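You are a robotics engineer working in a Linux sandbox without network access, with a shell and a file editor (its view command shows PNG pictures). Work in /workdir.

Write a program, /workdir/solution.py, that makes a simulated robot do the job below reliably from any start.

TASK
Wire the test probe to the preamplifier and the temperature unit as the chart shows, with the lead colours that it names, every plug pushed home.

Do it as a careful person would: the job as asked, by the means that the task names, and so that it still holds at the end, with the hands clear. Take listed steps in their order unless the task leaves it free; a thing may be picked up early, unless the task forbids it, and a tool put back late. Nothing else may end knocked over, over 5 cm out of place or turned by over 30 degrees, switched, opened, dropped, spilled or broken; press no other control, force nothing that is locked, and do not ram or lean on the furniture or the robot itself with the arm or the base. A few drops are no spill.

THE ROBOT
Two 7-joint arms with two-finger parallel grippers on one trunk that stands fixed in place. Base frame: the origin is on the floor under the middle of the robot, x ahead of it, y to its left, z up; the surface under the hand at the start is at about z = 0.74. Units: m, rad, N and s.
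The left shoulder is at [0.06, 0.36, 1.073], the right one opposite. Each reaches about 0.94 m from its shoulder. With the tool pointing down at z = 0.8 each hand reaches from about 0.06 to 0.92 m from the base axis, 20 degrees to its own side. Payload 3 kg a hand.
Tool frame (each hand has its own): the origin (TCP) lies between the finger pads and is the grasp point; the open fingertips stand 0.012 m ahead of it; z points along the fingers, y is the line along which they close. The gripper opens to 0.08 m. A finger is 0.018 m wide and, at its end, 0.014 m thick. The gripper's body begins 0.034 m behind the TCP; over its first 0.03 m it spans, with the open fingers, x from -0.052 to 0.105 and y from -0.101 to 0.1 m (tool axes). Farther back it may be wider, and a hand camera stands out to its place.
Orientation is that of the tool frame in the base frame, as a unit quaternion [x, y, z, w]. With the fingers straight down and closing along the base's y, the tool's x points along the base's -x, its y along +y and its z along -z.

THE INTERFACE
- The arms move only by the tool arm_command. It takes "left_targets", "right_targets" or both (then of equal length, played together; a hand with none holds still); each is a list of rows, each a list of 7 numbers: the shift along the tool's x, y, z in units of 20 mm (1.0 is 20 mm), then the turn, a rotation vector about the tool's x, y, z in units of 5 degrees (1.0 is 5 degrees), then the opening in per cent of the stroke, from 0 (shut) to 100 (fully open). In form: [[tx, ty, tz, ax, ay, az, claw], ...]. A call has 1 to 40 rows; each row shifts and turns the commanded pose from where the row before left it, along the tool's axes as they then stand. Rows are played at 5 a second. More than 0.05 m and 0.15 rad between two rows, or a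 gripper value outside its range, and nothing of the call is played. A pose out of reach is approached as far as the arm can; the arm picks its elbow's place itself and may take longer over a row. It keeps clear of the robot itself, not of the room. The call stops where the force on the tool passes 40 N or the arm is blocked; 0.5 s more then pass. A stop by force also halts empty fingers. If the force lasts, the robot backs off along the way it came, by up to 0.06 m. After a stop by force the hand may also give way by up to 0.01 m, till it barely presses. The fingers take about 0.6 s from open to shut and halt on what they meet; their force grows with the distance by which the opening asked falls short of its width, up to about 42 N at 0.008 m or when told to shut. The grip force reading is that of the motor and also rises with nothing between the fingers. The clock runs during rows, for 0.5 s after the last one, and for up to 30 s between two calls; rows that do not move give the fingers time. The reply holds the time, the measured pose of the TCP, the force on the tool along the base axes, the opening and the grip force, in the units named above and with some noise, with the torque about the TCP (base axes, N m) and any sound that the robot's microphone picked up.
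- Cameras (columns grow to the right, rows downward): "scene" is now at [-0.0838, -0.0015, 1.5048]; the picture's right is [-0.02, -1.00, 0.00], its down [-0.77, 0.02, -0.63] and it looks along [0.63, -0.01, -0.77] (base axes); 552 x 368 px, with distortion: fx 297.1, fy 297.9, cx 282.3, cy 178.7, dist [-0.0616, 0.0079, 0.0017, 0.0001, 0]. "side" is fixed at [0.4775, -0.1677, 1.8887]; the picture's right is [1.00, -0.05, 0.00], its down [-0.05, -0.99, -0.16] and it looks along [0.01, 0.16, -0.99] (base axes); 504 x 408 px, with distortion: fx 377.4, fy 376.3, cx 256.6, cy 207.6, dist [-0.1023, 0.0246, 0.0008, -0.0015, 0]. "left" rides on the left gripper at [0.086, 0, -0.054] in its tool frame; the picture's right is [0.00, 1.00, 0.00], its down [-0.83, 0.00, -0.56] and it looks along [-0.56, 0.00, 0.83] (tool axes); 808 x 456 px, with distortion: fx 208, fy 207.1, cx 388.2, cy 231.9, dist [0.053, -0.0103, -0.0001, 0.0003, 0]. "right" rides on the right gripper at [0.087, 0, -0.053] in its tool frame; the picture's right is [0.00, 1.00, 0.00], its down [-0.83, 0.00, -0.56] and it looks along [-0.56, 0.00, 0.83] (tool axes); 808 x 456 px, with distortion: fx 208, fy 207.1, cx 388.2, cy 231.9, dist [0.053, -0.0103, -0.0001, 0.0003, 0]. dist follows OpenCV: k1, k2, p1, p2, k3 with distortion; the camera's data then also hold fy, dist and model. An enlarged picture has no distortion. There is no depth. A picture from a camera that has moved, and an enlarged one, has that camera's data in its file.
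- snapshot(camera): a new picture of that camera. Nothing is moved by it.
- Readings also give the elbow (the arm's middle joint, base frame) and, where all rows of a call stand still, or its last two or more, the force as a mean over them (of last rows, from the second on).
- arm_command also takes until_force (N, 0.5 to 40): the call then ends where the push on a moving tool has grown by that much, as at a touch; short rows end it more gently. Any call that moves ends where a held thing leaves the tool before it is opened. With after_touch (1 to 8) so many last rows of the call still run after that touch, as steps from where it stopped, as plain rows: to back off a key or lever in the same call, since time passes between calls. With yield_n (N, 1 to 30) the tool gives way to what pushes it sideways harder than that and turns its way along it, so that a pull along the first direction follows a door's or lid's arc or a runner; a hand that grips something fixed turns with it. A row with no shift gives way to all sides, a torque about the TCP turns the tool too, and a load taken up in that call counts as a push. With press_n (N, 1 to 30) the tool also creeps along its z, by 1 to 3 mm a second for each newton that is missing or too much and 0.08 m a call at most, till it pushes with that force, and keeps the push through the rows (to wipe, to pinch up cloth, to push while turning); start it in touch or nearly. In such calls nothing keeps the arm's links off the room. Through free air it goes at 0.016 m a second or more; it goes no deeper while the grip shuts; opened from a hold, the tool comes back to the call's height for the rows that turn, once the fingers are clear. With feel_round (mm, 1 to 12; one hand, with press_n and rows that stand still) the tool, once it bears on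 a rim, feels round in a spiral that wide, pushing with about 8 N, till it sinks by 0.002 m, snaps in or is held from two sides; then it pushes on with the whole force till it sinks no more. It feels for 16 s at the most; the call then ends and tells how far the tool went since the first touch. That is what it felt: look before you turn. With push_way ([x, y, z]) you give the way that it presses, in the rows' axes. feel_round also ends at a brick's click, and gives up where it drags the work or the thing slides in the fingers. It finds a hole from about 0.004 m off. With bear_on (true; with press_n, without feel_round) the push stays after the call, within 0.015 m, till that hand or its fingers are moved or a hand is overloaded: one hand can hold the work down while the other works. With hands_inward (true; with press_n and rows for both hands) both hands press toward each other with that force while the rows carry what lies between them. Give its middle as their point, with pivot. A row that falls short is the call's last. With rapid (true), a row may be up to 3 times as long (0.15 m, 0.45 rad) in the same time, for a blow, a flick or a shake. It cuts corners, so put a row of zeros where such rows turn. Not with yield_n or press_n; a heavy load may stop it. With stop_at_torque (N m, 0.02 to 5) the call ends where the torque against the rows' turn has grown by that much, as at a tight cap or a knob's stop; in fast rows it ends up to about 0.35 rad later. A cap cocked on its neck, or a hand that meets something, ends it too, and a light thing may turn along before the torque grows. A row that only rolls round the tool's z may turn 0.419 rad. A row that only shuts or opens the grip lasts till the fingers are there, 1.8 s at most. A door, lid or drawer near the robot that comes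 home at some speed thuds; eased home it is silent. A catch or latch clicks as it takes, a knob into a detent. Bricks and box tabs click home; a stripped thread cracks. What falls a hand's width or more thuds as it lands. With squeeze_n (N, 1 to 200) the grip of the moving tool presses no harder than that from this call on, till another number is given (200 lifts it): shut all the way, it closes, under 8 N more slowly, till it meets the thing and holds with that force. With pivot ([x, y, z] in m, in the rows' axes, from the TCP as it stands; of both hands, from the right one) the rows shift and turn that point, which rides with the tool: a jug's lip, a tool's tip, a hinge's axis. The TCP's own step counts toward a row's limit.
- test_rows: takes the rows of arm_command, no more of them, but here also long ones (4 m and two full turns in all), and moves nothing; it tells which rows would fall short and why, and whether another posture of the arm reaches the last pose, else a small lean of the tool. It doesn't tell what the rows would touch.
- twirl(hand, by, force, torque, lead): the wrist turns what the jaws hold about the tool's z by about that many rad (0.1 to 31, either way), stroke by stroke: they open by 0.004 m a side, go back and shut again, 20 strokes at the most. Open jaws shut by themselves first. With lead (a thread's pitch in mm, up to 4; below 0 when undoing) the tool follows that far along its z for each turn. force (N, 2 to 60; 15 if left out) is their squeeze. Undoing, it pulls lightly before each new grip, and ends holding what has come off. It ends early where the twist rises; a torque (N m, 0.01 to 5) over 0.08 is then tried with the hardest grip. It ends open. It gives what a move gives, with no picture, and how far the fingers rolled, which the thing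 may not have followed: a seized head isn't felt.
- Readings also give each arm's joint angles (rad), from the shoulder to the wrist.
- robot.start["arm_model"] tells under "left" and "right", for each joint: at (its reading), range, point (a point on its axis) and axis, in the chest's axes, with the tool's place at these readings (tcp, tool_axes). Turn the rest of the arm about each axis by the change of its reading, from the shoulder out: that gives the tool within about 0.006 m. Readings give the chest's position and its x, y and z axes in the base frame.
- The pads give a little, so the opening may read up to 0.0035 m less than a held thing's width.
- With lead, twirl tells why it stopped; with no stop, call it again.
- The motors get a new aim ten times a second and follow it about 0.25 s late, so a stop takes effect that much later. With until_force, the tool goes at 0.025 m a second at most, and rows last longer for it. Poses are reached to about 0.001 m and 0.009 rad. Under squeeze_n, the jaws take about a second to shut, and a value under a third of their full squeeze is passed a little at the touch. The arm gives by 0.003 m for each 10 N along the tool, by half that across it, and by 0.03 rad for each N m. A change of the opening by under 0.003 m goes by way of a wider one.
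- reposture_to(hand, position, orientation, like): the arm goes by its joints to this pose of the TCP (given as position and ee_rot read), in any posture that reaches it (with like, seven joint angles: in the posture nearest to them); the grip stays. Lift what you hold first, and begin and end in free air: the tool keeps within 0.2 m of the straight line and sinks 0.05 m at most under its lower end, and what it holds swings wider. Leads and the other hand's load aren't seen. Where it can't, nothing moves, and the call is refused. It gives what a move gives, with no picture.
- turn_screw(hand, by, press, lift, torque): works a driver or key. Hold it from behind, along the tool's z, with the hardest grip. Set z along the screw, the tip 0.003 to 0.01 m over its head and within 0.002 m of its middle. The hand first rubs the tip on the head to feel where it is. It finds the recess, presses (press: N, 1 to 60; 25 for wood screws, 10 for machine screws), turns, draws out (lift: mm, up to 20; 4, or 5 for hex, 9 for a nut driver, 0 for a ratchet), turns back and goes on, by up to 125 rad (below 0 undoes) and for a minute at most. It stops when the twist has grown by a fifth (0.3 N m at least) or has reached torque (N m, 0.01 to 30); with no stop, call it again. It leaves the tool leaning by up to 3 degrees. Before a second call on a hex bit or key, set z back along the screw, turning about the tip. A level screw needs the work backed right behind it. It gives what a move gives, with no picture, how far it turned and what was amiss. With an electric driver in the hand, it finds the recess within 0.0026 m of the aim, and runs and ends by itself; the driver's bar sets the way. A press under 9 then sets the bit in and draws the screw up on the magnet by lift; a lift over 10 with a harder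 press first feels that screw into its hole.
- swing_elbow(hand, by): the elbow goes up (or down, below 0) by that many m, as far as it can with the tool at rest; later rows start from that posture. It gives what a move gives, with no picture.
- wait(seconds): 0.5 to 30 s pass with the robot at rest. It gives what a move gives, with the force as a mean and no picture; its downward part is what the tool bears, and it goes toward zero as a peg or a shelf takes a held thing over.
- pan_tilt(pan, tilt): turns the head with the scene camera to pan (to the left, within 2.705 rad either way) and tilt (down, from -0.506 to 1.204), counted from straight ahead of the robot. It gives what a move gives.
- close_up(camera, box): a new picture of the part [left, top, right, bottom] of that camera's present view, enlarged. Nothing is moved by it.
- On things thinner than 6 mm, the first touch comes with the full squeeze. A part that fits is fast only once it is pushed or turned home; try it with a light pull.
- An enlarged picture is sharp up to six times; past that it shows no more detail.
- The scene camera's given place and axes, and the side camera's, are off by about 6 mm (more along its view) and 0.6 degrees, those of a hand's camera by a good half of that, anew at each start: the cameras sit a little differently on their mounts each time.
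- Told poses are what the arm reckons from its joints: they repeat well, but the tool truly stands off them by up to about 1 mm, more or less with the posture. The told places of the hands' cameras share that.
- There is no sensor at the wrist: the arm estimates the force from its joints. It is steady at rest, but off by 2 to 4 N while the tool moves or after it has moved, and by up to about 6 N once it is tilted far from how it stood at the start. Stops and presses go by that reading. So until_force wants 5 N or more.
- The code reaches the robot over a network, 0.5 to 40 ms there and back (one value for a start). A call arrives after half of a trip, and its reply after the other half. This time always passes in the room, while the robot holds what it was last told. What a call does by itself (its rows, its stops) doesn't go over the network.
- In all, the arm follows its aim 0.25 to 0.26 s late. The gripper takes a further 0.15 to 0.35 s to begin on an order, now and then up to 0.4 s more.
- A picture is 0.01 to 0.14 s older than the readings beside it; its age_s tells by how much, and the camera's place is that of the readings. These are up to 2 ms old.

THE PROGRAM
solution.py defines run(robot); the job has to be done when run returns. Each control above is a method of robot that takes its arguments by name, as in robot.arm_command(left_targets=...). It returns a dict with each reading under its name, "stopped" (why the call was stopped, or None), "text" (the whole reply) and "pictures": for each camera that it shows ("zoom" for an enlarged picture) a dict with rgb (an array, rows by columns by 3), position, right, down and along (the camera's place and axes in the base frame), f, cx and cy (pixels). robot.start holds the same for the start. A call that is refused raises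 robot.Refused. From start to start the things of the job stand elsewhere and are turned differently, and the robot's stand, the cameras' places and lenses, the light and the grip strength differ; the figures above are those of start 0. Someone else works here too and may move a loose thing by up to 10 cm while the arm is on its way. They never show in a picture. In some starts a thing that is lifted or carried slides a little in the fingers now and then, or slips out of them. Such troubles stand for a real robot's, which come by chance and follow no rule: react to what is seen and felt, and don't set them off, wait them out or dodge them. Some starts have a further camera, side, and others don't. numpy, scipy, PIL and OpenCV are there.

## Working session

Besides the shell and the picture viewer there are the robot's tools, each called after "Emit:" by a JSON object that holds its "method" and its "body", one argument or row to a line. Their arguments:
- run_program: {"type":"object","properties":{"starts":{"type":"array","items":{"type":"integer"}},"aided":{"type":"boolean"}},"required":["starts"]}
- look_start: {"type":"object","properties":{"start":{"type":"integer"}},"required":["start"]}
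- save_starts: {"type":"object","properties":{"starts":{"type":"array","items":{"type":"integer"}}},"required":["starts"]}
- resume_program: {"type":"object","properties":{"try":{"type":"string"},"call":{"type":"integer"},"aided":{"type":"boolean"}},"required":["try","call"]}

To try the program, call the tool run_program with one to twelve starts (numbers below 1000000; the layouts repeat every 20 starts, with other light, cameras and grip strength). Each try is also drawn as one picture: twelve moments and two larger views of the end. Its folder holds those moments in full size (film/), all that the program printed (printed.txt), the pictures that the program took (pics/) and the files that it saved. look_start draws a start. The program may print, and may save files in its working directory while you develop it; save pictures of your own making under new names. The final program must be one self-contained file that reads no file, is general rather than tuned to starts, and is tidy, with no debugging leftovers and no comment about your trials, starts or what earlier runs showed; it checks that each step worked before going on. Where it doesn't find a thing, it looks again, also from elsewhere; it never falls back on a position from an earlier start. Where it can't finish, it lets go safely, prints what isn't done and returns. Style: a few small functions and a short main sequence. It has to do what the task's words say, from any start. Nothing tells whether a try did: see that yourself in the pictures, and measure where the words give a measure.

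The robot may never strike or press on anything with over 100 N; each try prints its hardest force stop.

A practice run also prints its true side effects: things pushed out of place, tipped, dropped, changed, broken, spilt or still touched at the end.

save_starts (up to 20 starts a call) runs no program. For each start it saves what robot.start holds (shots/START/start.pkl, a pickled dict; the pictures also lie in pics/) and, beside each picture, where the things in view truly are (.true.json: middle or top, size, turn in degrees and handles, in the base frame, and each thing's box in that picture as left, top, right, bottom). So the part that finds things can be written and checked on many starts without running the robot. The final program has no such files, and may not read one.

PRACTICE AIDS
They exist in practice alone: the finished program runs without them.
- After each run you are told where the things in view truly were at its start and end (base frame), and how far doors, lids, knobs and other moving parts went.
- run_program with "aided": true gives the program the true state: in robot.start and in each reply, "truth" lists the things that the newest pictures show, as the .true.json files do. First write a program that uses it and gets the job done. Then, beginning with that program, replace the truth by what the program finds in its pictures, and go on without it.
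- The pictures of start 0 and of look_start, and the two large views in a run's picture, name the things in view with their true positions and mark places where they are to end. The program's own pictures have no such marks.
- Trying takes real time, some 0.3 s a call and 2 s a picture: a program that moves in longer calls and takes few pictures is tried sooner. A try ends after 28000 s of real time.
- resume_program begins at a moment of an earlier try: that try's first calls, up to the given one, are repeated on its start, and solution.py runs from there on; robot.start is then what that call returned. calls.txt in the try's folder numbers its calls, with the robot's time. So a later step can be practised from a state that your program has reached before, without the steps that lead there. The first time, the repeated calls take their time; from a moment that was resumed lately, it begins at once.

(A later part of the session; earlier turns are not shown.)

```bash
cd /workdir && ls && ls runs | tail -20 && wc -l src/*.py dev/*.py && cat src/a_core.py
```

```text
dev
pics
runs
shots
solution.py
src
start0
v
004_start8
005_start0
006_start0
007_start0
008_start0
008_start15
009_start8
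010_start8
011_start0
011_start1
011_start10
011_start12
011_start15
011_start19
011_start2
011_start3
011_start5
011_start7
012_start0
012_start4
  250 src/a_core.py
  188 src/b_boxes.py
   91 src/c_chart.py
   55 src/d_plugs.py
  180 src/e_plan.py
  185 src/f_do.py
   55 dev/ba.py
   75 dev/base.py
   12 dev/build.py
   19 dev/f1.py
    9 dev/h1.py
   37 dev/m1.py
   14 dev/mont.py
   15 dev/p1.py
   33 dev/rp.py
   18 dev/t1.py
   17 dev/t2.py
   17 dev/t3.py
   26 dev/t4.py
   20 dev/t5.py
   13 dev/t6.py
   52 dev/tail.py
    1 dev/x0.py
   45 dev/x1.py
   22 dev/x2.py
   26 dev/x3.py
 1475 total
"""Wire the test probe to the preamplifier and the temperature unit as the chart shows.

Poses are 4x4 matrices. A hand's pose has x ahead, y to the left and z up when its fingers point
down; a plug's has x along its pin; a socket's and a box's have x pointing into the front face.
Lengths are in metres and angles in degrees.
"""
from dataclasses import dataclass, field
from itertools import product

import cv2
import numpy as np
from numpy.linalg import inv, norm
from scipy.optimize import least_squares
from scipy.spatial.transform import Rotation

TABLE = 0.74
SOCKET_Z = TABLE + 0.045
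BOX_TOP = TABLE + 0.107
BOX_DEPTH = 0.15
BOX_WIDTH = {4: 0.22, 2: 0.16}            # by the number of sockets
SOCKET_PITCH = {4: 0.05, 2: 0.07}
LABEL_Z, TITLE_Z = 0.0236, 0.0492         # above the sockets
HUES = {"red": 0, "yellow": 48, "green": 135, "blue": 222}
RADIUS, REAR, FRONT = 0.008, -0.013, 0.007  # a plug's coloured barrel, counted from the plug's middle
TIP, HOME = 0.025, 0.015                  # from a plug's middle to its tip, and to the face when it is home
PLUG_Z = TABLE + RADIUS
TILT = 23                                 # forward lean of a hand that plugs in
HIGH = BOX_TOP + 0.025                    # a hand at this height clears the tops of the boxes
TILE, TILE_RES = 0.022, 0.0004            # size and grain of the pieces by which a face is matched


class Snag(Exception):
    """A step did not work out."""


# ---------------------------------------------------------------- geometry

def frame(x=0.0, y=0.0, z=0.0, yaw=0.0, pitch=0.0, roll=0.0):
    """A pose, or a stack of poses if given arrays. Pitch raises the x axis."""
    x, y, z, yaw, pitch, roll = np.broadcast_arrays(x, y, z, yaw, pitch, roll)
    pose = np.zeros(x.shape + (4, 4))
    pose[..., :3, :3] = Rotation.from_euler("ZYX", np.stack([yaw, -pitch, roll], -1), degrees=True).as_matrix()
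    pose[..., 3] = np.stack([x, y, z, np.ones(x.shape)], -1)
    return pose


def place(pose, points):
    """Points given in a pose's own axes, in the outer frame."""
    return np.atleast_2d(points) @ np.swapaxes(pose[..., :3, :3], -1, -2) + pose[..., None, :3, 3]


def spot(pose):
    return pose[:3, 3]


def heading(pose):
    return np.degrees(np.arctan2(pose[1, 0], pose[0, 0]))


def lattice(xs, ys, zs):
    return np.array(list(product(xs, ys, zs)), float)


def between(start, end, step, turn):
    """Evenly spaced poses after start up to end, at most step metres and turn radians apart."""
    swing = Rotation.from_matrix(start[:3, :3].T @ end[:3, :3]).as_rotvec()
    count = int(np.ceil(max(norm(spot(end) - spot(start)) / step, norm(swing) / turn, 1)))
    shares = np.arange(1, count + 1)[:, None] / count
    poses = frame(*(spot(start) + shares * (spot(end) - spot(start))).T)
    poses[:, :3, :3] = start[:3, :3] @ Rotation.from_rotvec(shares * swing).as_matrix()
    return list(poses)


def search(score, spread, rounds=14, count=240):
    """Cross-entropy search round zero: the best parameters found, and their score."""
    random = np.random.default_rng(0)
    best, scatter = np.zeros(len(spread)), np.diag(np.square(spread))
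    for _ in range(rounds):
        trials = random.multivariate_normal(best, scatter, count)
        steps = trials[np.argsort(-score(trials))[:count // 8]] - best
        best, scatter = best + steps.mean(0), steps.T @ steps / len(steps)
    return best, score(best[None])[0]


# ---------------------------------------------------------------- cameras and hands

def camera_pose(picture):
    pose = frame(*picture["position"])
    pose[:3, :3] = np.transpose([picture["right"], picture["down"], picture["along"]])
    return pose


class View:
    """A picture and the pose of the camera that took it."""

    def __init__(self, picture, pose, gains=1.0):
        self.rgb = np.float32(picture["rgb"] * gains)
        self.grey = self.rgb.mean(2)
        self.pose, self.tints = pose, {}
        self.lens = np.array([[picture["f"], 0, picture["cx"]], [0, picture["f"], picture["cy"]], [0, 0, 1]])

    def tint(self, colour):
        """How strongly each pixel has a lead's colour, from 0 to 1."""
        if colour not in self.tints:
            chroma = self.rgb @ np.exp(1j * np.radians(np.array([0, 120, 240]) - HUES[colour]))
            self.tints[colour] = np.float32(np.maximum(chroma.real - np.abs(chroma.imag), 0) / (self.rgb.max(2) + 25))
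        return self.tints[colour]

    def pixels(self, points):
        rays = (points - spot(self.pose)) @ self.pose[:3, :3] @ self.lens.T
        return rays[..., :2] / np.maximum(rays[..., 2:], 1e-3)

    def sample(self, image, points):
        return cv2.remap(image, self.pixels(points).astype(np.float32), None, cv2.INTER_LINEAR,
                         borderMode=cv2.BORDER_REPLICATE)

    def flat(self, image, pose, width, height, res):
        """The image redrawn on the y-z plane of a pose, as seen along its x axis."""
        size = 2 * round(width / res / 2) + 1, 2 * round(height / res / 2) + 1
        corner = place(pose, [0, size[0] // 2 * res, size[1] // 2 * res])[0]
        sheet = np.transpose([-res * pose[:3, 1], -res * pose[:3, 2], corner - spot(self.pose)])
        return cv2.warpPerspective(image, self.lens @ self.pose[:3, :3].T @ sheet, size,
                                   flags=cv2.INTER_LINEAR | cv2.WARP_INVERSE_MAP)


class Hand:
    """One arm with its gripper and camera."""
    FLIP = np.array([-1.0, 1.0, -1.0])    # between a hand's axes and the tool's

    def __init__(self, robot, side):
        self.robot, self.side = robot, side
        self.outward = 1 if side == "left" else -1
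        self.news = []
        self.note(robot.start)
        self.goal, self.opening, self.gains = self.pose, 0.08, 1.0
        self.mount = inv(self.pose) @ camera_pose(robot.start["pictures"][side])

    def note(self, reply):
        self.pose = frame(*reply[self.side + "_position"])
        self.pose[:3, :3] = Rotation.from_quat(reply[self.side + "_ee_rot"]).as_matrix() * self.FLIP
        self.force = np.array(reply[self.side + "_wrist_force"])
        self.width = reply[self.side + "_gripper_width"]
        self.heard = str(reply.get("heard", ""))
        self.news.append(reply["stopped"])

    def rows(self, poses):
        rows = []
        for start, end in zip([self.goal, *poses], poses):
            step = inv(start) @ end
            turn = Rotation.from_matrix(step[:3, :3]).as_rotvec(degrees=True)
            rows.append([*(spot(step) * self.FLIP / 0.02), *(turn * self.FLIP / 5), self.opening / 0.0008])
        return {self.side + "_targets": np.round(rows, 6).tolist()}

    def play(self, poses, **options):
        """One row for each pose. Tells why the arm stopped early, or None."""
        for first in range(0, len(poses), 40):
            reply = self.robot.arm_command(**self.rows(poses[first:first + 40]), **options)
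            self.note(reply)
            self.goal = self.pose if reply["stopped"] else poses[first:first + 40][-1]
            #D log_reply(self, reply)
            if reply["stopped"]:
                return reply["stopped"]
        return None

    def go(self, *stations, step=0.04, **options):
        """Move straight from station to station, and check that the hand arrived."""
        poses = [self.goal]
        for station in stations:
            poses += between(poses[-1], station, step, 0.13)
        stopped = self.play(poses[1:], **options)
        if stopped or norm(spot(self.pose) - spot(self.goal)) > 0.01:
            self.goal = self.pose
            raise Snag(f"the {self.side} arm did not arrive ({stopped or 'out of reach'})")

    def travel(self, pose):
        """Move through free air, changing the arm's posture if the straight way fails."""
        if self.reaches(pose):
            start = len(self.news)
            try:
                return self.go(pose)
            except Snag:
                if any(self.news[start:]):
                    raise
        turn = Rotation.from_matrix(pose[:3, :3] * self.FLIP).as_quat()
        try:
            self.note(self.robot.reposture_to(hand=self.side, position=spot(pose).tolist(), orientation=turn.tolist(),
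                                              like=list(self.robot.start[self.side + "_joint angles"])))
        except self.robot.Refused as refusal:
            raise Snag(f"the {self.side} arm found no way ({refusal})") from None
        #D log('REPOSTURE', pp(self.pose))
        self.goal = self.pose
        self.go(pose)

    def settle(self, pose):
        """Correct what the arm's readings say is missing to a pose that it has just been sent to."""
        self.go(pose @ inv(self.pose) @ self.goal)

    def set_fingers(self, opening):
        self.opening = opening
        self.play([self.goal] * 3)

    def reaches(self, *stations):
        return not any("fall short" in key for key in self.robot.test_rows(**self.rows(stations)))

    def look(self, points):
        """An enlarged picture that covers the points."""
        pose, wide = self.pose @ self.mount, self.robot.start["pictures"][self.side]
        size = np.array(wide["rgb"].shape[1::-1])
        pixels = np.clip(View(wide, pose).pixels(points), 0, size)
        half = np.maximum(np.ptp(pixels, axis=0) / 2, size / 12)
        middle = np.clip((pixels.min(0) + pixels.max(0)) / 2, half, size - half)
        box = [int(round(edge)) for edge in (*(middle - half), *(middle + half))]
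        return View(self.robot.close_up(camera=self.side, box=box)["pictures"]["zoom"], pose, self.gains)


def pad_edges(width):
    """Points on the outline of the dark finger pads as the hand's camera sees it, and the ways outward."""
    points, ways = [], []
    for side, share in product((-1, 1), np.linspace(0, 1, 8)):
        across = side * (width / 2 + 0.003 + 0.004 * share)
        points += [(-0.009, side * (width / 2 + 0.0091), 0.005 - 0.012 * share), (-0.009, across, -0.0092),
                   (0.009, across, 0.0058)]
        ways += [(0, side, 0), (0, 0, -1), (0, 0, 1)]
    return np.array(points), np.array(ways)


def calibrate(hand):
    """Learn how the camera really sits from the finger pads, and its colour cast from the table behind them."""
    hand.opening = 0.04
    hand.travel(frame(0.34, 0.28 * hand.outward, 1.1, pitch=-25))
    view = hand.look(place(hand.pose, lattice([-0.009], [-0.045, 0.045], [-0.026, 0.03])))
    points, ways = pad_edges(hand.width)
    light = np.sqrt(np.minimum(cv2.GaussianBlur(view.grey, (0, 0), 1.5), np.median(view.grey)))

    def shifts(trials):
        return hand.mount @ frame(*trials.T) @ inv(hand.mount)

    def contrast(trials):
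        seen = hand.pose @ inv(shifts(trials))
        return sum(view.sample(light, place(seen, points + gap * ways))
                   - view.sample(light, place(seen, points - gap * ways)) for gap in (0.0003, 0.001, 0.002, 0.004)).mean(1)

    best, score = search(contrast, [0.004, 0.004, 0.005, 0.3], rounds=20, count=1200)
    #D log('calibrate', hand.side, best * [1000, 1000, 1000, 1], score)
    if score < 4:
        raise Snag(f"the {hand.side} camera does not show the finger pads")
    hand.mount = hand.mount @ frame(*best)
    white = np.median(view.rgb, axis=(0, 1))
    hand.gains = white.mean() / white
```

```bash
cd /workdir && cat src/b_boxes.py src/c_chart.py
```

```text
# ---------------------------------------------------------------- boxes and sockets

@dataclass(eq=False)
class Box:
    pose: np.ndarray                      # the middle of the row of sockets
    count: int
    face: np.ndarray = None               # picture of the front, from just under the sockets to its top

    @property
    def offsets(self):
        return SOCKET_PITCH[self.count] * ((self.count - 1) / 2 - np.arange(self.count))

    def corners(self, margin):
        half = BOX_WIDTH[self.count] / 2 + margin
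        return place(self.pose, lattice([0], [-half, half], [-0.015 - margin, 0.06 + margin]))

    def cut(self, y, z, width, height):
        row, column = np.array(self.face.shape) // 2 - [round((z - LABEL_Z) / TILE_RES), round(y / TILE_RES)]
        across, up = round(width / TILE_RES / 2), round(height / TILE_RES / 2)
        return self.face[row - up:row + up + 1, column - across:column + across + 1]

    def tiles(self):
        """The sockets and the pieces of print on the face, as (y, z, picture)."""
        places = [(y + aside, LABEL_Z) for y in self.offsets for aside in (-0.008, 0.008)]
        places += [(y, 0) for y in self.offsets] + [(y, TITLE_Z) for y in np.arange(-0.06, 0.061, 0.02)]
        places = np.round(np.array(places) / TILE_RES) * TILE_RES
        return [(y, z, self.cut(y, z, TILE, TILE)) for y, z in places]


@dataclass(eq=False)
class Socket:
    box: Box
    offset: float
    colour: str                           # of the lead that belongs in it
    wired: bool = False

    @property
    def pose(self):
        return self.box.pose @ frame(y=self.offset)


def radii(res):
    steps = np.arange(-round(TILE / res / 2), round(TILE / res / 2) + 1) * res
    return np.hypot(*np.meshgrid(steps, steps))


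def socket_tile(res):
    """What a socket looks like: a dark hole in a light ring with a dark outline."""
    shade = np.select([radii(res) < 0.0034, radii(res) < 0.0093], [0, 1], 0.3)
    return cv2.GaussianBlur(shade.astype(np.float32), (0, 0), 0.0006 / res)


def match_tile(image, tile, res):
    """Likeness of the tile's round middle to each place in the image."""
    mask = (radii(res) < 0.0102).astype(np.float32)
    likeness = cv2.matchTemplate(image - image.mean(), tile - tile.mean(), cv2.TM_CCOEFF_NORMED, mask=mask)
    return np.where(np.abs(likeness) <= 1, likeness, 0)


def find_sockets(view, res=0.0008):
    """Floor-plan places at which the view shows a socket, as (likeness, x, y)."""
    found, tile = [], socket_tile(res)
    grey = cv2.GaussianBlur(view.grey, (0, 0), 0.7)
    for yaw, reach in product((-25, 0, 25), np.arange(0.14, 0.54, 0.0015)):
        pose = frame(*spot(view.pose)[:2], SOCKET_Z, yaw) @ frame(reach)
        likeness = match_tile(view.flat(grey, pose, 0.7, TILE, res), tile, res)[0]
        for column in np.flatnonzero(likeness > 0.7):
            found.append((likeness[column], *place(pose, [0, (len(likeness) // 2 - column) * res, 0])[0, :2]))
    return found


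def group_sockets(found):
    """Boxes, from left to right, wherever sockets stand in an evenly spaced row."""
    sockets, boxes = [], []
    for _, *point in sorted(found, reverse=True):
        if all(norm(point - other) > 0.03 for other in sockets):
            sockets.append(np.array(point))
    for count in sorted(SOCKET_PITCH, reverse=True):
        for left, right in product(sockets, sockets):
            across = left - right
            row = np.linspace(left, right, count)
            if (across[1] > 0.6 * norm(across) and abs(norm(across) / (count - 1) / SOCKET_PITCH[count] - 1) < 0.1
                    and all(norm(sockets - point, axis=1).min() < 0.008 for point in row)
                    and all(norm(row.mean(0) - spot(box.pose)[:2]) > 0.16 for box in boxes)):
                boxes.append(Box(frame(*row.mean(0), SOCKET_Z, np.degrees(np.arctan2(-across[0], across[1]))), count))
    return sorted(boxes, key=lambda box: -box.pose[1, 3])


def align(view, pose, tiles, least):
    """The pose at which a face with these tiles (y, z, picture) is seen, or None if too few of them fit."""
    for reach in (0.012, 0.003):
        points, seen = [], []
        for y, z, tile in tiles:
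            patch = view.flat(view.grey, pose @ frame(0, y, z), TILE + 2 * reach, TILE + 2 * reach, TILE_RES)
            likeness = match_tile(patch, tile, TILE_RES)
            _, best, _, peak = cv2.minMaxLoc(likeness)
            if best > 0.7:
                points.append((0, y, z))
                seen.append((0, *((y, z) + (len(likeness) // 2 - np.array(peak)) * TILE_RES)))
        if len(points) < least:
            return None
        seen = view.pixels(place(pose, seen))
        millimetre = view.lens[0, 0] / norm(spot(pose) - spot(view.pose)) / 1000

        def misses(change):
            moved = pose @ frame(*change)
            return np.append((view.pixels(place(moved, points)) - seen) / millimetre, (moved[2, 3] - SOCKET_Z) * 200)

        fit = least_squares(misses, np.zeros(4), loss="soft_l1", f_scale=0.3, x_scale=[1, 1, 1, 1000])
        pose = pose @ frame(*fit.x)
    #D log('align', len(tiles), len(points), np.sum(norm(fit.fun[:-1].reshape(-1, 2), axis=1) < 1), 'rms', fit.fun[:-1].std(), pp(pose))
    return pose if np.sum(norm(fit.fun[:-1].reshape(-1, 2), axis=1) < 1) >= least else None


def nearer_hand(hands, pose):
    return hands[int(pose[1, 3] < 0)]


def park(hand):
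    hand.travel(frame(0.42, 0.45 * hand.outward, 1.1))


def before(pose):
    """Where a hand stands to see the face round a socket or of a box."""
    return pose @ frame(-0.075, 0, 0.118, pitch=TILT)


def study_face(hands, box, aside=0.0):
    """Look at a box from the front, to learn its exact pose and keep a picture of its face."""
    hand = nearer_hand(hands, box.pose)
    hand.travel(before(box.pose @ frame(y=aside)))
    view = hand.look(box.corners(0.02))
    park(hand)
    pose = align(view, box.pose, [(y, 0, socket_tile(TILE_RES)) for y in box.offsets], box.count)
    if pose is not None:
        box.pose = pose
        box.face = view.flat(view.grey, pose @ frame(z=LABEL_Z), BOX_WIDTH[box.count], 0.076, TILE_RES)
    return pose is not None


def find_boxes(hands):
    """The three boxes, looked for from one place after another."""
    boxes = []
    for x, y in ((0.47, 0.18), (0.52, 0.3), (0.52, 0.05), (0.45, 0.38)):
        found = []
        for hand in hands:
            hand.opening = 0.08
            hand.travel(frame(x, y * hand.outward, 0.98, pitch=18))
            found += find_sockets(hand.look(lattice([x + 0.06, x + 0.38], hand.pose[1, 3] + [-0.27, 0.27], [0.76, 0.81])))
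            park(hand)
        for box in group_sockets(found):
            #D log('group', box.count, pp(box.pose))
            if all(norm(spot(box.pose) - spot(other.pose)) > 0.15 for other in boxes) and study_face(hands, box):
                boxes.append(box)
        if len(boxes) == 3:
            return sorted(boxes, key=lambda box: -box.pose[1, 3])
    raise Snag("the three boxes were not found")


def rediscover(view, box, res=0.0016):
    """Where within a hand's breadth of its last place the view shows the face of a box that was moved."""
    face = cv2.resize(box.face, None, fx=TILE_RES / res, fy=TILE_RES / res, interpolation=cv2.INTER_AREA)
    grey, found = cv2.GaussianBlur(view.grey, (0, 0), 1.2), []
    for yaw, ahead in product(range(-30, 31, 6), np.arange(-0.12, 0.121, 0.003)):
        pose = box.pose @ frame(ahead, yaw=yaw)
        strip = view.flat(grey, pose @ frame(z=LABEL_Z), BOX_WIDTH[box.count] + 0.26, (len(face) + 2) * res, res)
        likeness = cv2.matchTemplate(strip, face, cv2.TM_CCOEFF_NORMED).max(0)
        found.append((likeness.max(), pose @ frame(y=(len(likeness) / 2 - np.argmax(likeness)) * res)))
    return max(found, key=lambda one: one[0])[1]


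def check_box(hand, box, offset=0.0):
    """Go in front of a box and measure its pose anew, following it if it was moved. Gives the view."""
    for _ in range(3):
        hand.travel(before(box.pose @ frame(y=offset)))
        view = hand.look(box.corners(0.02))
        pose = align(view, box.pose, box.tiles(), 5)
        if pose is not None:
            box.pose = pose
            return view
        hand.travel(frame(-0.04, 0, 0.04) @ hand.goal)
        view = hand.look(box.corners(0.12))
        pose = align(view, rediscover(view, box), box.tiles(), 5)
        #D log('REDISCOVER', pose is not None and pp(pose))
        box.pose = box.pose if pose is None else pose
    raise Snag("a box was lost from sight")


# ---------------------------------------------------------------- the chart

def standard(ink):
    """A word's picture brought to a standard size in several slightly different ways, as unit vectors."""
    moments = cv2.moments(ink)
    x, y, wide, high = (moments[name] / moments["m00"] for name in ("m10", "m01", "mu20", "mu02"))
    wide, high = 2.1 * np.sqrt(wide), 2.1 * np.sqrt(high)
    ways = []
    for left, right in product((0.96, 1, 1.04), repeat=2):
        warp = np.array([[(left + right) * wide / 120, 0, x - left * wide], [0, high / 20, y - high]])
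        word = cv2.warpAffine(ink, warp, (121, 41), flags=cv2.INTER_LINEAR | cv2.WARP_INVERSE_MAP)
        word = cv2.GaussianBlur(word, (0, 0), 2).ravel()
        ways.append((word - word.mean()) / norm(word - word.mean()))
    return np.array(ways)


def words(grey):
    """The words in one line of print, dark on light or light on dark."""
    shade = np.log(cv2.GaussianBlur(grey, (0, 0), 0.8) + 20)
    shade *= np.sign(np.mean((shade - cv2.blur(shade, (41, 41))) ** 3))
    ink = cv2.morphologyEx(shade, cv2.MORPH_TOPHAT, cv2.getStructuringElement(cv2.MORPH_ELLIPSE, (17, 17)))
    ink = np.clip(ink / np.percentile(ink, 99) - 0.25, 0, 0.4)
    rows, columns = np.flatnonzero((ink > 0.15).sum(1) > 3), np.flatnonzero((ink > 0.15).sum(0) > 1)
    spans = np.split(columns, np.flatnonzero(np.diff(columns) > 0.36 * len(rows)) + 1)
    found = [standard(ink[:, span[0]:span[-1] + 1].copy()) for span in spans if len(span) > 6]
    if not found:
        raise Snag("a line of print is blank")
    return found


def cells(grey):
    """The corners of each outlined cell in an upright picture, clockwise from the top left."""
    paper = np.uint8(grey > 0.88 * cv2.blur(grey, (25, 25)))
    for outline in cv2.findContours(paper, cv2.RETR_LIST, cv2.CHAIN_APPROX_NONE)[0]:
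        x, y = outline[:, 0].T
        corners = np.float32(outline[[np.argmin(x + y), np.argmax(x - y), np.argmax(x + y), np.argmin(x - y)], 0])
        width, height = norm(corners[1] - corners[0]), norm(corners[3] - corners[0])
        if 30 < height < width / 2 and abs(cv2.contourArea(outline, oriented=True) / cv2.contourArea(corners) + 1) < 0.15:
            yield corners


def cell_words(grey, corners):
    width, height = int(norm(corners[1] - corners[0])), int(norm(corners[3] - corners[0]))
    upright = cv2.getPerspectiveTransform(corners, np.float32([[0, 0], [width, 0], [width, height], [0, height]]))
    return words(cv2.warpPerspective(grey, upright, (width, height))[4:-4, 3:-3])


def chart_rows(view, sheet):
    """For each colour of bar, the words in the two cells that the bar joins."""
    grey = view.flat(view.grey, sheet, 0.7, 0.45, 0.0006)
    tints = {colour: view.flat(view.tint(colour), sheet, 0.7, 0.45, 0.0006) for colour in HUES}
    rows, found = {}, list(cells(grey))
    for left, right, colour in product(found, found, HUES):
        x, y = np.linspace(left[1:3].mean(0), right[[0, 3]].mean(0), 12)[2:-2].astype(int).T
        if x[-1] > x[0] and tints[colour][y, x].min() > 0.2:
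            rows[colour] = cell_words(grey, left), cell_words(grey, right)
    return rows


def name_sockets(rows, boxes):
    """The socket that each cell names: its last word is a label, the one before ends a box's title."""
    sockets = [(box, y) for box in boxes for y in box.offsets]
    names = [(words(box.cut(0, TITLE_Z, BOX_WIDTH[box.count] - 0.008, 0.021))[-1],
              words(box.cut(y, LABEL_Z, SOCKET_PITCH[box.count] - 0.002, 0.023))[-1]) for box, y in sockets]
    named = {}
    for colour, cell in [(colour, cell) for colour, row in rows.items() for cell in row if len(cell) > 1]:
        likeness = [(cell[-2] @ title.T).max() + (cell[-1] @ label.T).max() for title, label in names]
        second, best = np.argsort(likeness)[-2:]
        #D log('name', colour, best, likeness[best], likeness[second])
        if likeness[best] > max(1.45, likeness[second] + 0.04):
            named[best] = Socket(*sockets[best], colour)
    if len(named) != 2 * len(HUES):
        raise Snag("the chart's names do not match the labels")
    return list(named.values())


def read_chart(hands, boxes):
    """The sockets to be wired. The chart is looked for behind one box after another."""
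    for height, box in product((1.22, 1.15), boxes):
        x, y = spot(box.pose)[:2]
        sheet, hand = frame(x + 0.27, y, 0.94, pitch=-30), nearer_hand(hands, box.pose)
        hand.travel(frame(x - 0.03, y, height, pitch=25))
        view = hand.look(place(sheet, lattice([0], [-0.3, 0.3], [-0.16, 0.16])))
        park(hand)
        try:
            return name_sockets(chart_rows(view, sheet), boxes)
        except Snag:
            study_face(hands, box, aside=0.03)
    raise Snag("the chart could not be read")
```

```bash
cd /workdir && cat src/d_plugs.py src/e_plan.py
```

```text
# ---------------------------------------------------------------- seeing plugs

def plug_outline(plug, eye):
    """Points on the outline of a plug's coloured part as seen from eye, and the ways outward, in the plug's axes."""
    sight = place(inv(plug), eye)[0]
    sight /= norm(sight)
    axis = np.array([1.0, 0, 0])
    side = np.cross(axis, sight) / norm(np.cross(axis, sight))
    bulge, ahead, slant = np.cross(axis, side) * np.sign(sight[0]), np.cross(sight, side), abs(sight[0])
    edges = [(x * axis + sign * RADIUS * side, sign * side)
             for x in np.linspace(REAR, FRONT, 2 + round(7 * norm(sight[1:]))) for sign in (-1, 1)]
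    edges += [((REAR - back) * axis + sign * (0.0057 - 0.18 * back) * side, sign * side)
              for back in np.linspace(0.003, 0.012, 4) for sign in (-1, 1) if back * norm(sight[1:]) > RADIUS * slant]
    for angle, (x, sign) in product(np.radians(np.arange(18, 180, 12)), ((FRONT, 1), (REAR, -1))):
        if sign > 0 or abs(np.cos(angle)) > 0.65:
            way = slant * np.cos(angle) * side + sign * np.sin(angle) * ahead
            edges.append((x * axis + RADIUS * (np.cos(angle) * side + sign * np.sin(angle) * bulge), way / norm(way)))
    return np.swapaxes(edges, 0, 1)


def fit_plug(views, colour, plug, spread):
    """The pose near plug whose outline best fits the views, and its contrast; spread is x, y, z, yaw, pitch."""
    tints = [cv2.GaussianBlur(view.tint(colour), (0, 0), 1) for view in views]
    for gaps, scale in (((0.001, 0.002, 0.004), 1), ((0.0004, 0.0008, 0.0016), 0.4)):
        outlines = [plug_outline(plug, spot(view.pose)) for view in views]

        def contrast(trials):
            poses = plug @ frame(*trials.T)
            return np.mean([(view.sample(tint, place(poses, points - gap * ways))
                             - view.sample(tint, place(poses, points + gap * ways))).mean(1)
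                            for view, tint, (points, ways) in zip(views, tints, outlines) for gap in gaps], axis=0)

        best, score = search(contrast, scale * np.array(spread), rounds=10)
        plug = plug @ frame(*best)
    return plug, score


def loose_plugs(view, colour, middle, size):
    """Plugs of a colour that lie within a square of the table, as (contrast, pose)."""
    tint, above = view.tint(colour), frame(*middle[:2], PLUG_Z, pitch=-90)
    plan = view.flat(tint, above, size, size, 0.001)
    cores = cv2.erode(np.uint8(plan > 0.25), cv2.getStructuringElement(cv2.MORPH_ELLIPSE, (11, 11)))
    _, _, stats, centres = cv2.connectedComponentsWithStats(cores)
    found = []
    for centre in centres[1:][stats[1:, cv2.CC_STAT_AREA] < 700]:
        turns = frame(*place(above, [0, *(len(plan) // 2 - centre) * 0.001])[0], np.arange(0, 360, 5)) @ frame(0.003)
        along = view.sample(tint, place(turns, lattice(np.linspace(-0.036, -0.016, 11), [0], [0]))).mean(1)
        beyond = view.sample(tint, place(turns, lattice([0.012, 0.018], [-0.004, 0.004], [0]))).mean(1)
        plug, score = fit_plug([view], colour, turns[np.argmax(along - beyond)], [0.003, 0.002, 0, 8, 0])
        #D log('cand', colour, pp(plug), score)
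        if score > 0.14:
            found.append((score, plug))
    return found


# ---------------------------------------------------------------- planning

GRIP = frame(-0.010, 0, 0.0068)           # the grasp point, in a plug's axes
HAND_HULL = np.vstack([
    lattice([-0.022, 0.022], np.linspace(-0.102, 0.102, 25), [0.034]),                  # body
    lattice([-0.032, 0, 0.032], np.linspace(-0.102, 0.102, 25), [0.07, 0.11]),
    lattice([0], np.linspace(-0.102, 0.102, 25), [0.034]),
    lattice([0.03, 0.041, 0.052], [-0.016, 0, 0.016], [0.0465, 0.082]),                 # plug of the gripper's cable
    lattice([-0.11, -0.096, -0.078, -0.05], [-0.012, 0.012], [0.052, 0.08]),            # camera
    lattice([-0.045, 0, 0.045], [-0.045, 0, 0.045], [0.12, 0.16, 0.2]),                 # wrist
    lattice([-0.009, 0.009], [-0.027, 0, 0.027], [-0.011, 0, 0.007]),                   # fingers
    lattice([-0.01, 0.01], [-0.039, 0.039], [0.023, 0.034])])


@dataclass
class Bench:
    hands: list
    boxes: list
    sockets: list
    setbacks: list = field(default_factory=list)    # places at which a grasp came to nothing

    def clearance(self, points):
        """The least distance from the points to the boxes, a column on each, and the plugs that are in."""
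        solids = [(socket.pose @ frame(-0.02), (0.02, RADIUS, RADIUS)) for socket in self.sockets if socket.wired]
        for box in self.boxes:
            middle = box.pose @ frame(BOX_DEPTH / 2)
            solids += [(middle, (BOX_DEPTH / 2, BOX_WIDTH[box.count] / 2, BOX_TOP - SOCKET_Z)), (middle, (0.042, 0.04, 0.24))]
        gaps = [np.abs(place(inv(pose), points.reshape(-1, 3))) - half for pose, half in solids]
        return min((norm(np.maximum(gap, 0), axis=1) + np.minimum(gap.max(1), 0)).min() for gap in gaps)

    def room(self, *poses):
        return self.clearance(place(np.array(poses), HAND_HULL))

    def open_sockets(self, colour):
        return [socket for socket in self.sockets if socket.colour == colour and not socket.wired]


@dataclass
class Plug:
    colour: str
    pose: np.ndarray
    view: View


@dataclass
class Grasp:
    plug: Plug
    skew: float                           # the closing fingers turn the plug by this much
    tilt: float = TILT

    @property
    def pose(self):
        return frame(*spot(self.plug.pose), heading(self.plug.pose)) @ GRIP @ frame(yaw=self.skew, pitch=self.tilt)

    @property
    def opening(self):
        return 0.023 + 0.0004 * abs(self.skew)

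    def clutter(self, view):
        """The share of the fingers' and the plug's ground on which the view shows another lead."""
        half = self.opening / 2 + 0.014
        ground = frame(*spot(self.pose)[:2], TABLE + 0.004, heading(self.pose))
        points = place(ground, lattice(np.linspace(-0.008, 0.014, 12), np.linspace(-half, half, 27), [0]))[None]
        own = np.abs(place(inv(self.plug.pose), points[0])[:, 1]) < 0.014
        return np.mean(np.any([(view.sample(view.tint(colour), points)[0] > 0.25) & ~(own & (colour == self.plug.colour))
                               for colour in HUES], axis=0))


def raised(pose, height=HIGH):
    return frame(z=height - pose[2, 3]) @ pose


def cramped(hand, pose):
    """Whether the wrist comes so near the shoulder that the arm would fold up."""
    return norm(place(pose, [0, 0, 0.21])[0, :2] - [0.06, 0.36 * hand.outward]) < (0.35 if pose[2, 0] > 0.1 else 0.27)


def stance(bench, socket, held):
    """The hand's pose with the held plug home, rolled about the pin as far as the neighbours ask."""
    def posed(roll):
        return socket.pose @ frame(-HOME, roll=roll) @ inv(held)

    def merit(roll):
        home = posed(roll)
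        ready = backed(home, socket, 0.022)
        way = [raised(ready), *between(raised(ready), ready, 0.015, 1), backed(home, socket, 0.011), home]
        return min(bench.room(*way), 0.008) - 0.00002 * abs(roll)

    return posed(max(range(-40, 41, 5), key=merit))


def backed(pose, socket, distance):
    return frame(*(-distance * socket.pose[:3, 0])) @ pose


def survey(bench):
    """The loose plugs that both hands see from above the table."""
    front = min(box.pose[0, 3] for box in bench.boxes)
    middle = np.mean([box.pose[1, 3] for box in bench.boxes])
    sightings = []
    for hand in bench.hands:
        y = middle + 0.21 * hand.outward
        hand.opening = 0.08
        hand.travel(frame(front - 0.14, y, 1.0, pitch=-8))
        view = hand.look(lattice([front - 0.33, front + 0.06], [y - 0.3, y + 0.3], [TABLE]))
        for colour in filter(bench.open_sockets, HUES):
            for _, pose in loose_plugs(view, colour, [front - 0.13, y], 0.64):
                if bench.clearance(spot(pose) + np.linspace(0, 0.4, 30)[:, None] * (spot(view.pose) - spot(pose))) > 0.003:
                    sightings.append((abs(pose[1, 3] - y), Plug(colour, pose, view)))
    plugs = []
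    for _, plug in sorted(sightings, key=lambda sighting: sighting[0]):
        if all(other.colour != plug.colour or norm(spot(other.pose) - spot(plug.pose)) > 0.02 for other in plugs):
            plugs.append(plug)
    #D log('SURVEY', ' '.join(p.colour[0] + pp(p.pose)[:-11] + ')' for p in plugs))
    return plugs


def trouble(bench, grasp):
    """How much is to be feared of a grasp."""
    if bench.room(grasp.pose) < 0.005:
        return np.inf
    failures = sum(norm(place - spot(grasp.plug.pose)) < 0.02 for place in bench.setbacks)
    return 20 * grasp.clutter(grasp.plug.view) + failures + abs(grasp.skew) / 100 + max(abs(heading(grasp.pose)) - 40, 0) / 40


def wirings(bench, plugs):
    """Ways to take a plug straight to a socket, as (cost, hand, grasp, socket)."""
    for plug in plugs:
        partners = [other for other in plugs if other.colour == plug.colour and other is not plug]
        for grasp in (Grasp(plug, skew) for skew in (0, -15, 15, -30, 30)):
            risk = trouble(bench, grasp)
            for hand, socket in product(bench.hands, bench.open_sockets(plug.colour)):
                stretch = max(norm(spot(pose)[:2] - [0.06, 0.36 * hand.outward]) for pose in (plug.pose, socket.pose))
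                drag = sum(max(norm(spot(other.pose) - spot(socket.pose)) - 0.2, 0) for other in partners)
                if not cramped(hand, grasp.pose):
                    yield risk + 0.5 * stretch + 2 * drag, hand, grasp, socket


def free_place(bench, plug, plugs):
    """A clear spot on the table from which a plug can be taken to its socket."""
    target = np.mean([spot(socket.pose) for socket in bench.open_sockets(plug.colour)], axis=0)
    front = min(box.pose[0, 3] for box in bench.boxes)

    def cost(pose):
        grasp = Grasp(Plug(plug.colour, pose, plug.view), 0)
        wide = Grasp(grasp.plug, 0)
        easy = any(not cramped(hand, grasp.pose) and abs(pose[1, 3] - 0.36 * hand.outward) < 0.5 for hand in bench.hands)
        shift = norm(spot(pose) - spot(plug.pose))
        return trouble(bench, grasp) + 3 * (not easy) + 2 * shift + 2 * abs(pose[1, 3] - target[1]) + (shift < 0.03)

    return min((frame(front - back, plug.pose[1, 3] + aside, PLUG_Z)
                for back, aside in product((0.06, 0.085, 0.11, 0.135), np.arange(-0.12, 0.121, 0.02))), key=cost)


def shifts(bench, plugs):
    """Ways to take a plug with upright fingers and lay it down better, as (cost, hand, grasp, None)."""
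    for plug, skew in product(plugs, (0, -20, 20, -40, 40)):
        grasp = Grasp(plug, skew, tilt=0)
        for hand in bench.hands:
            if not cramped(hand, grasp.pose):
                yield 3 + trouble(bench, grasp) / 2 + abs(plug.pose[1, 3] - 0.36 * hand.outward), hand, grasp, None


def choose(bench, plugs):
    """The cheapest move that an arm can reach; the other hand is parked."""
    options = sorted([*wirings(bench, plugs), *shifts(bench, plugs)], key=lambda option: option[0])
    for cost, hand, grasp, socket in options:
        if cost < np.inf:
            way = [raised(grasp.pose), grasp.pose, raised(grasp.pose)]
            if socket:
                way += [before(socket.pose), stance(bench, socket, inv(GRIP @ frame(pitch=TILT)))]
            for other in bench.hands:
                if other is not hand:
                    park(other)
            if hand.reaches(*way):
                #D log('CHOOSE', cost, hand.side, grasp.plug.colour, pp(grasp.plug.pose), 'skew', grasp.skew, 'clutter', grasp.clutter(grasp.plug.view), socket and pp(socket.pose))
                return hand, grasp, socket
    raise Snag("no plug can be taken")
```

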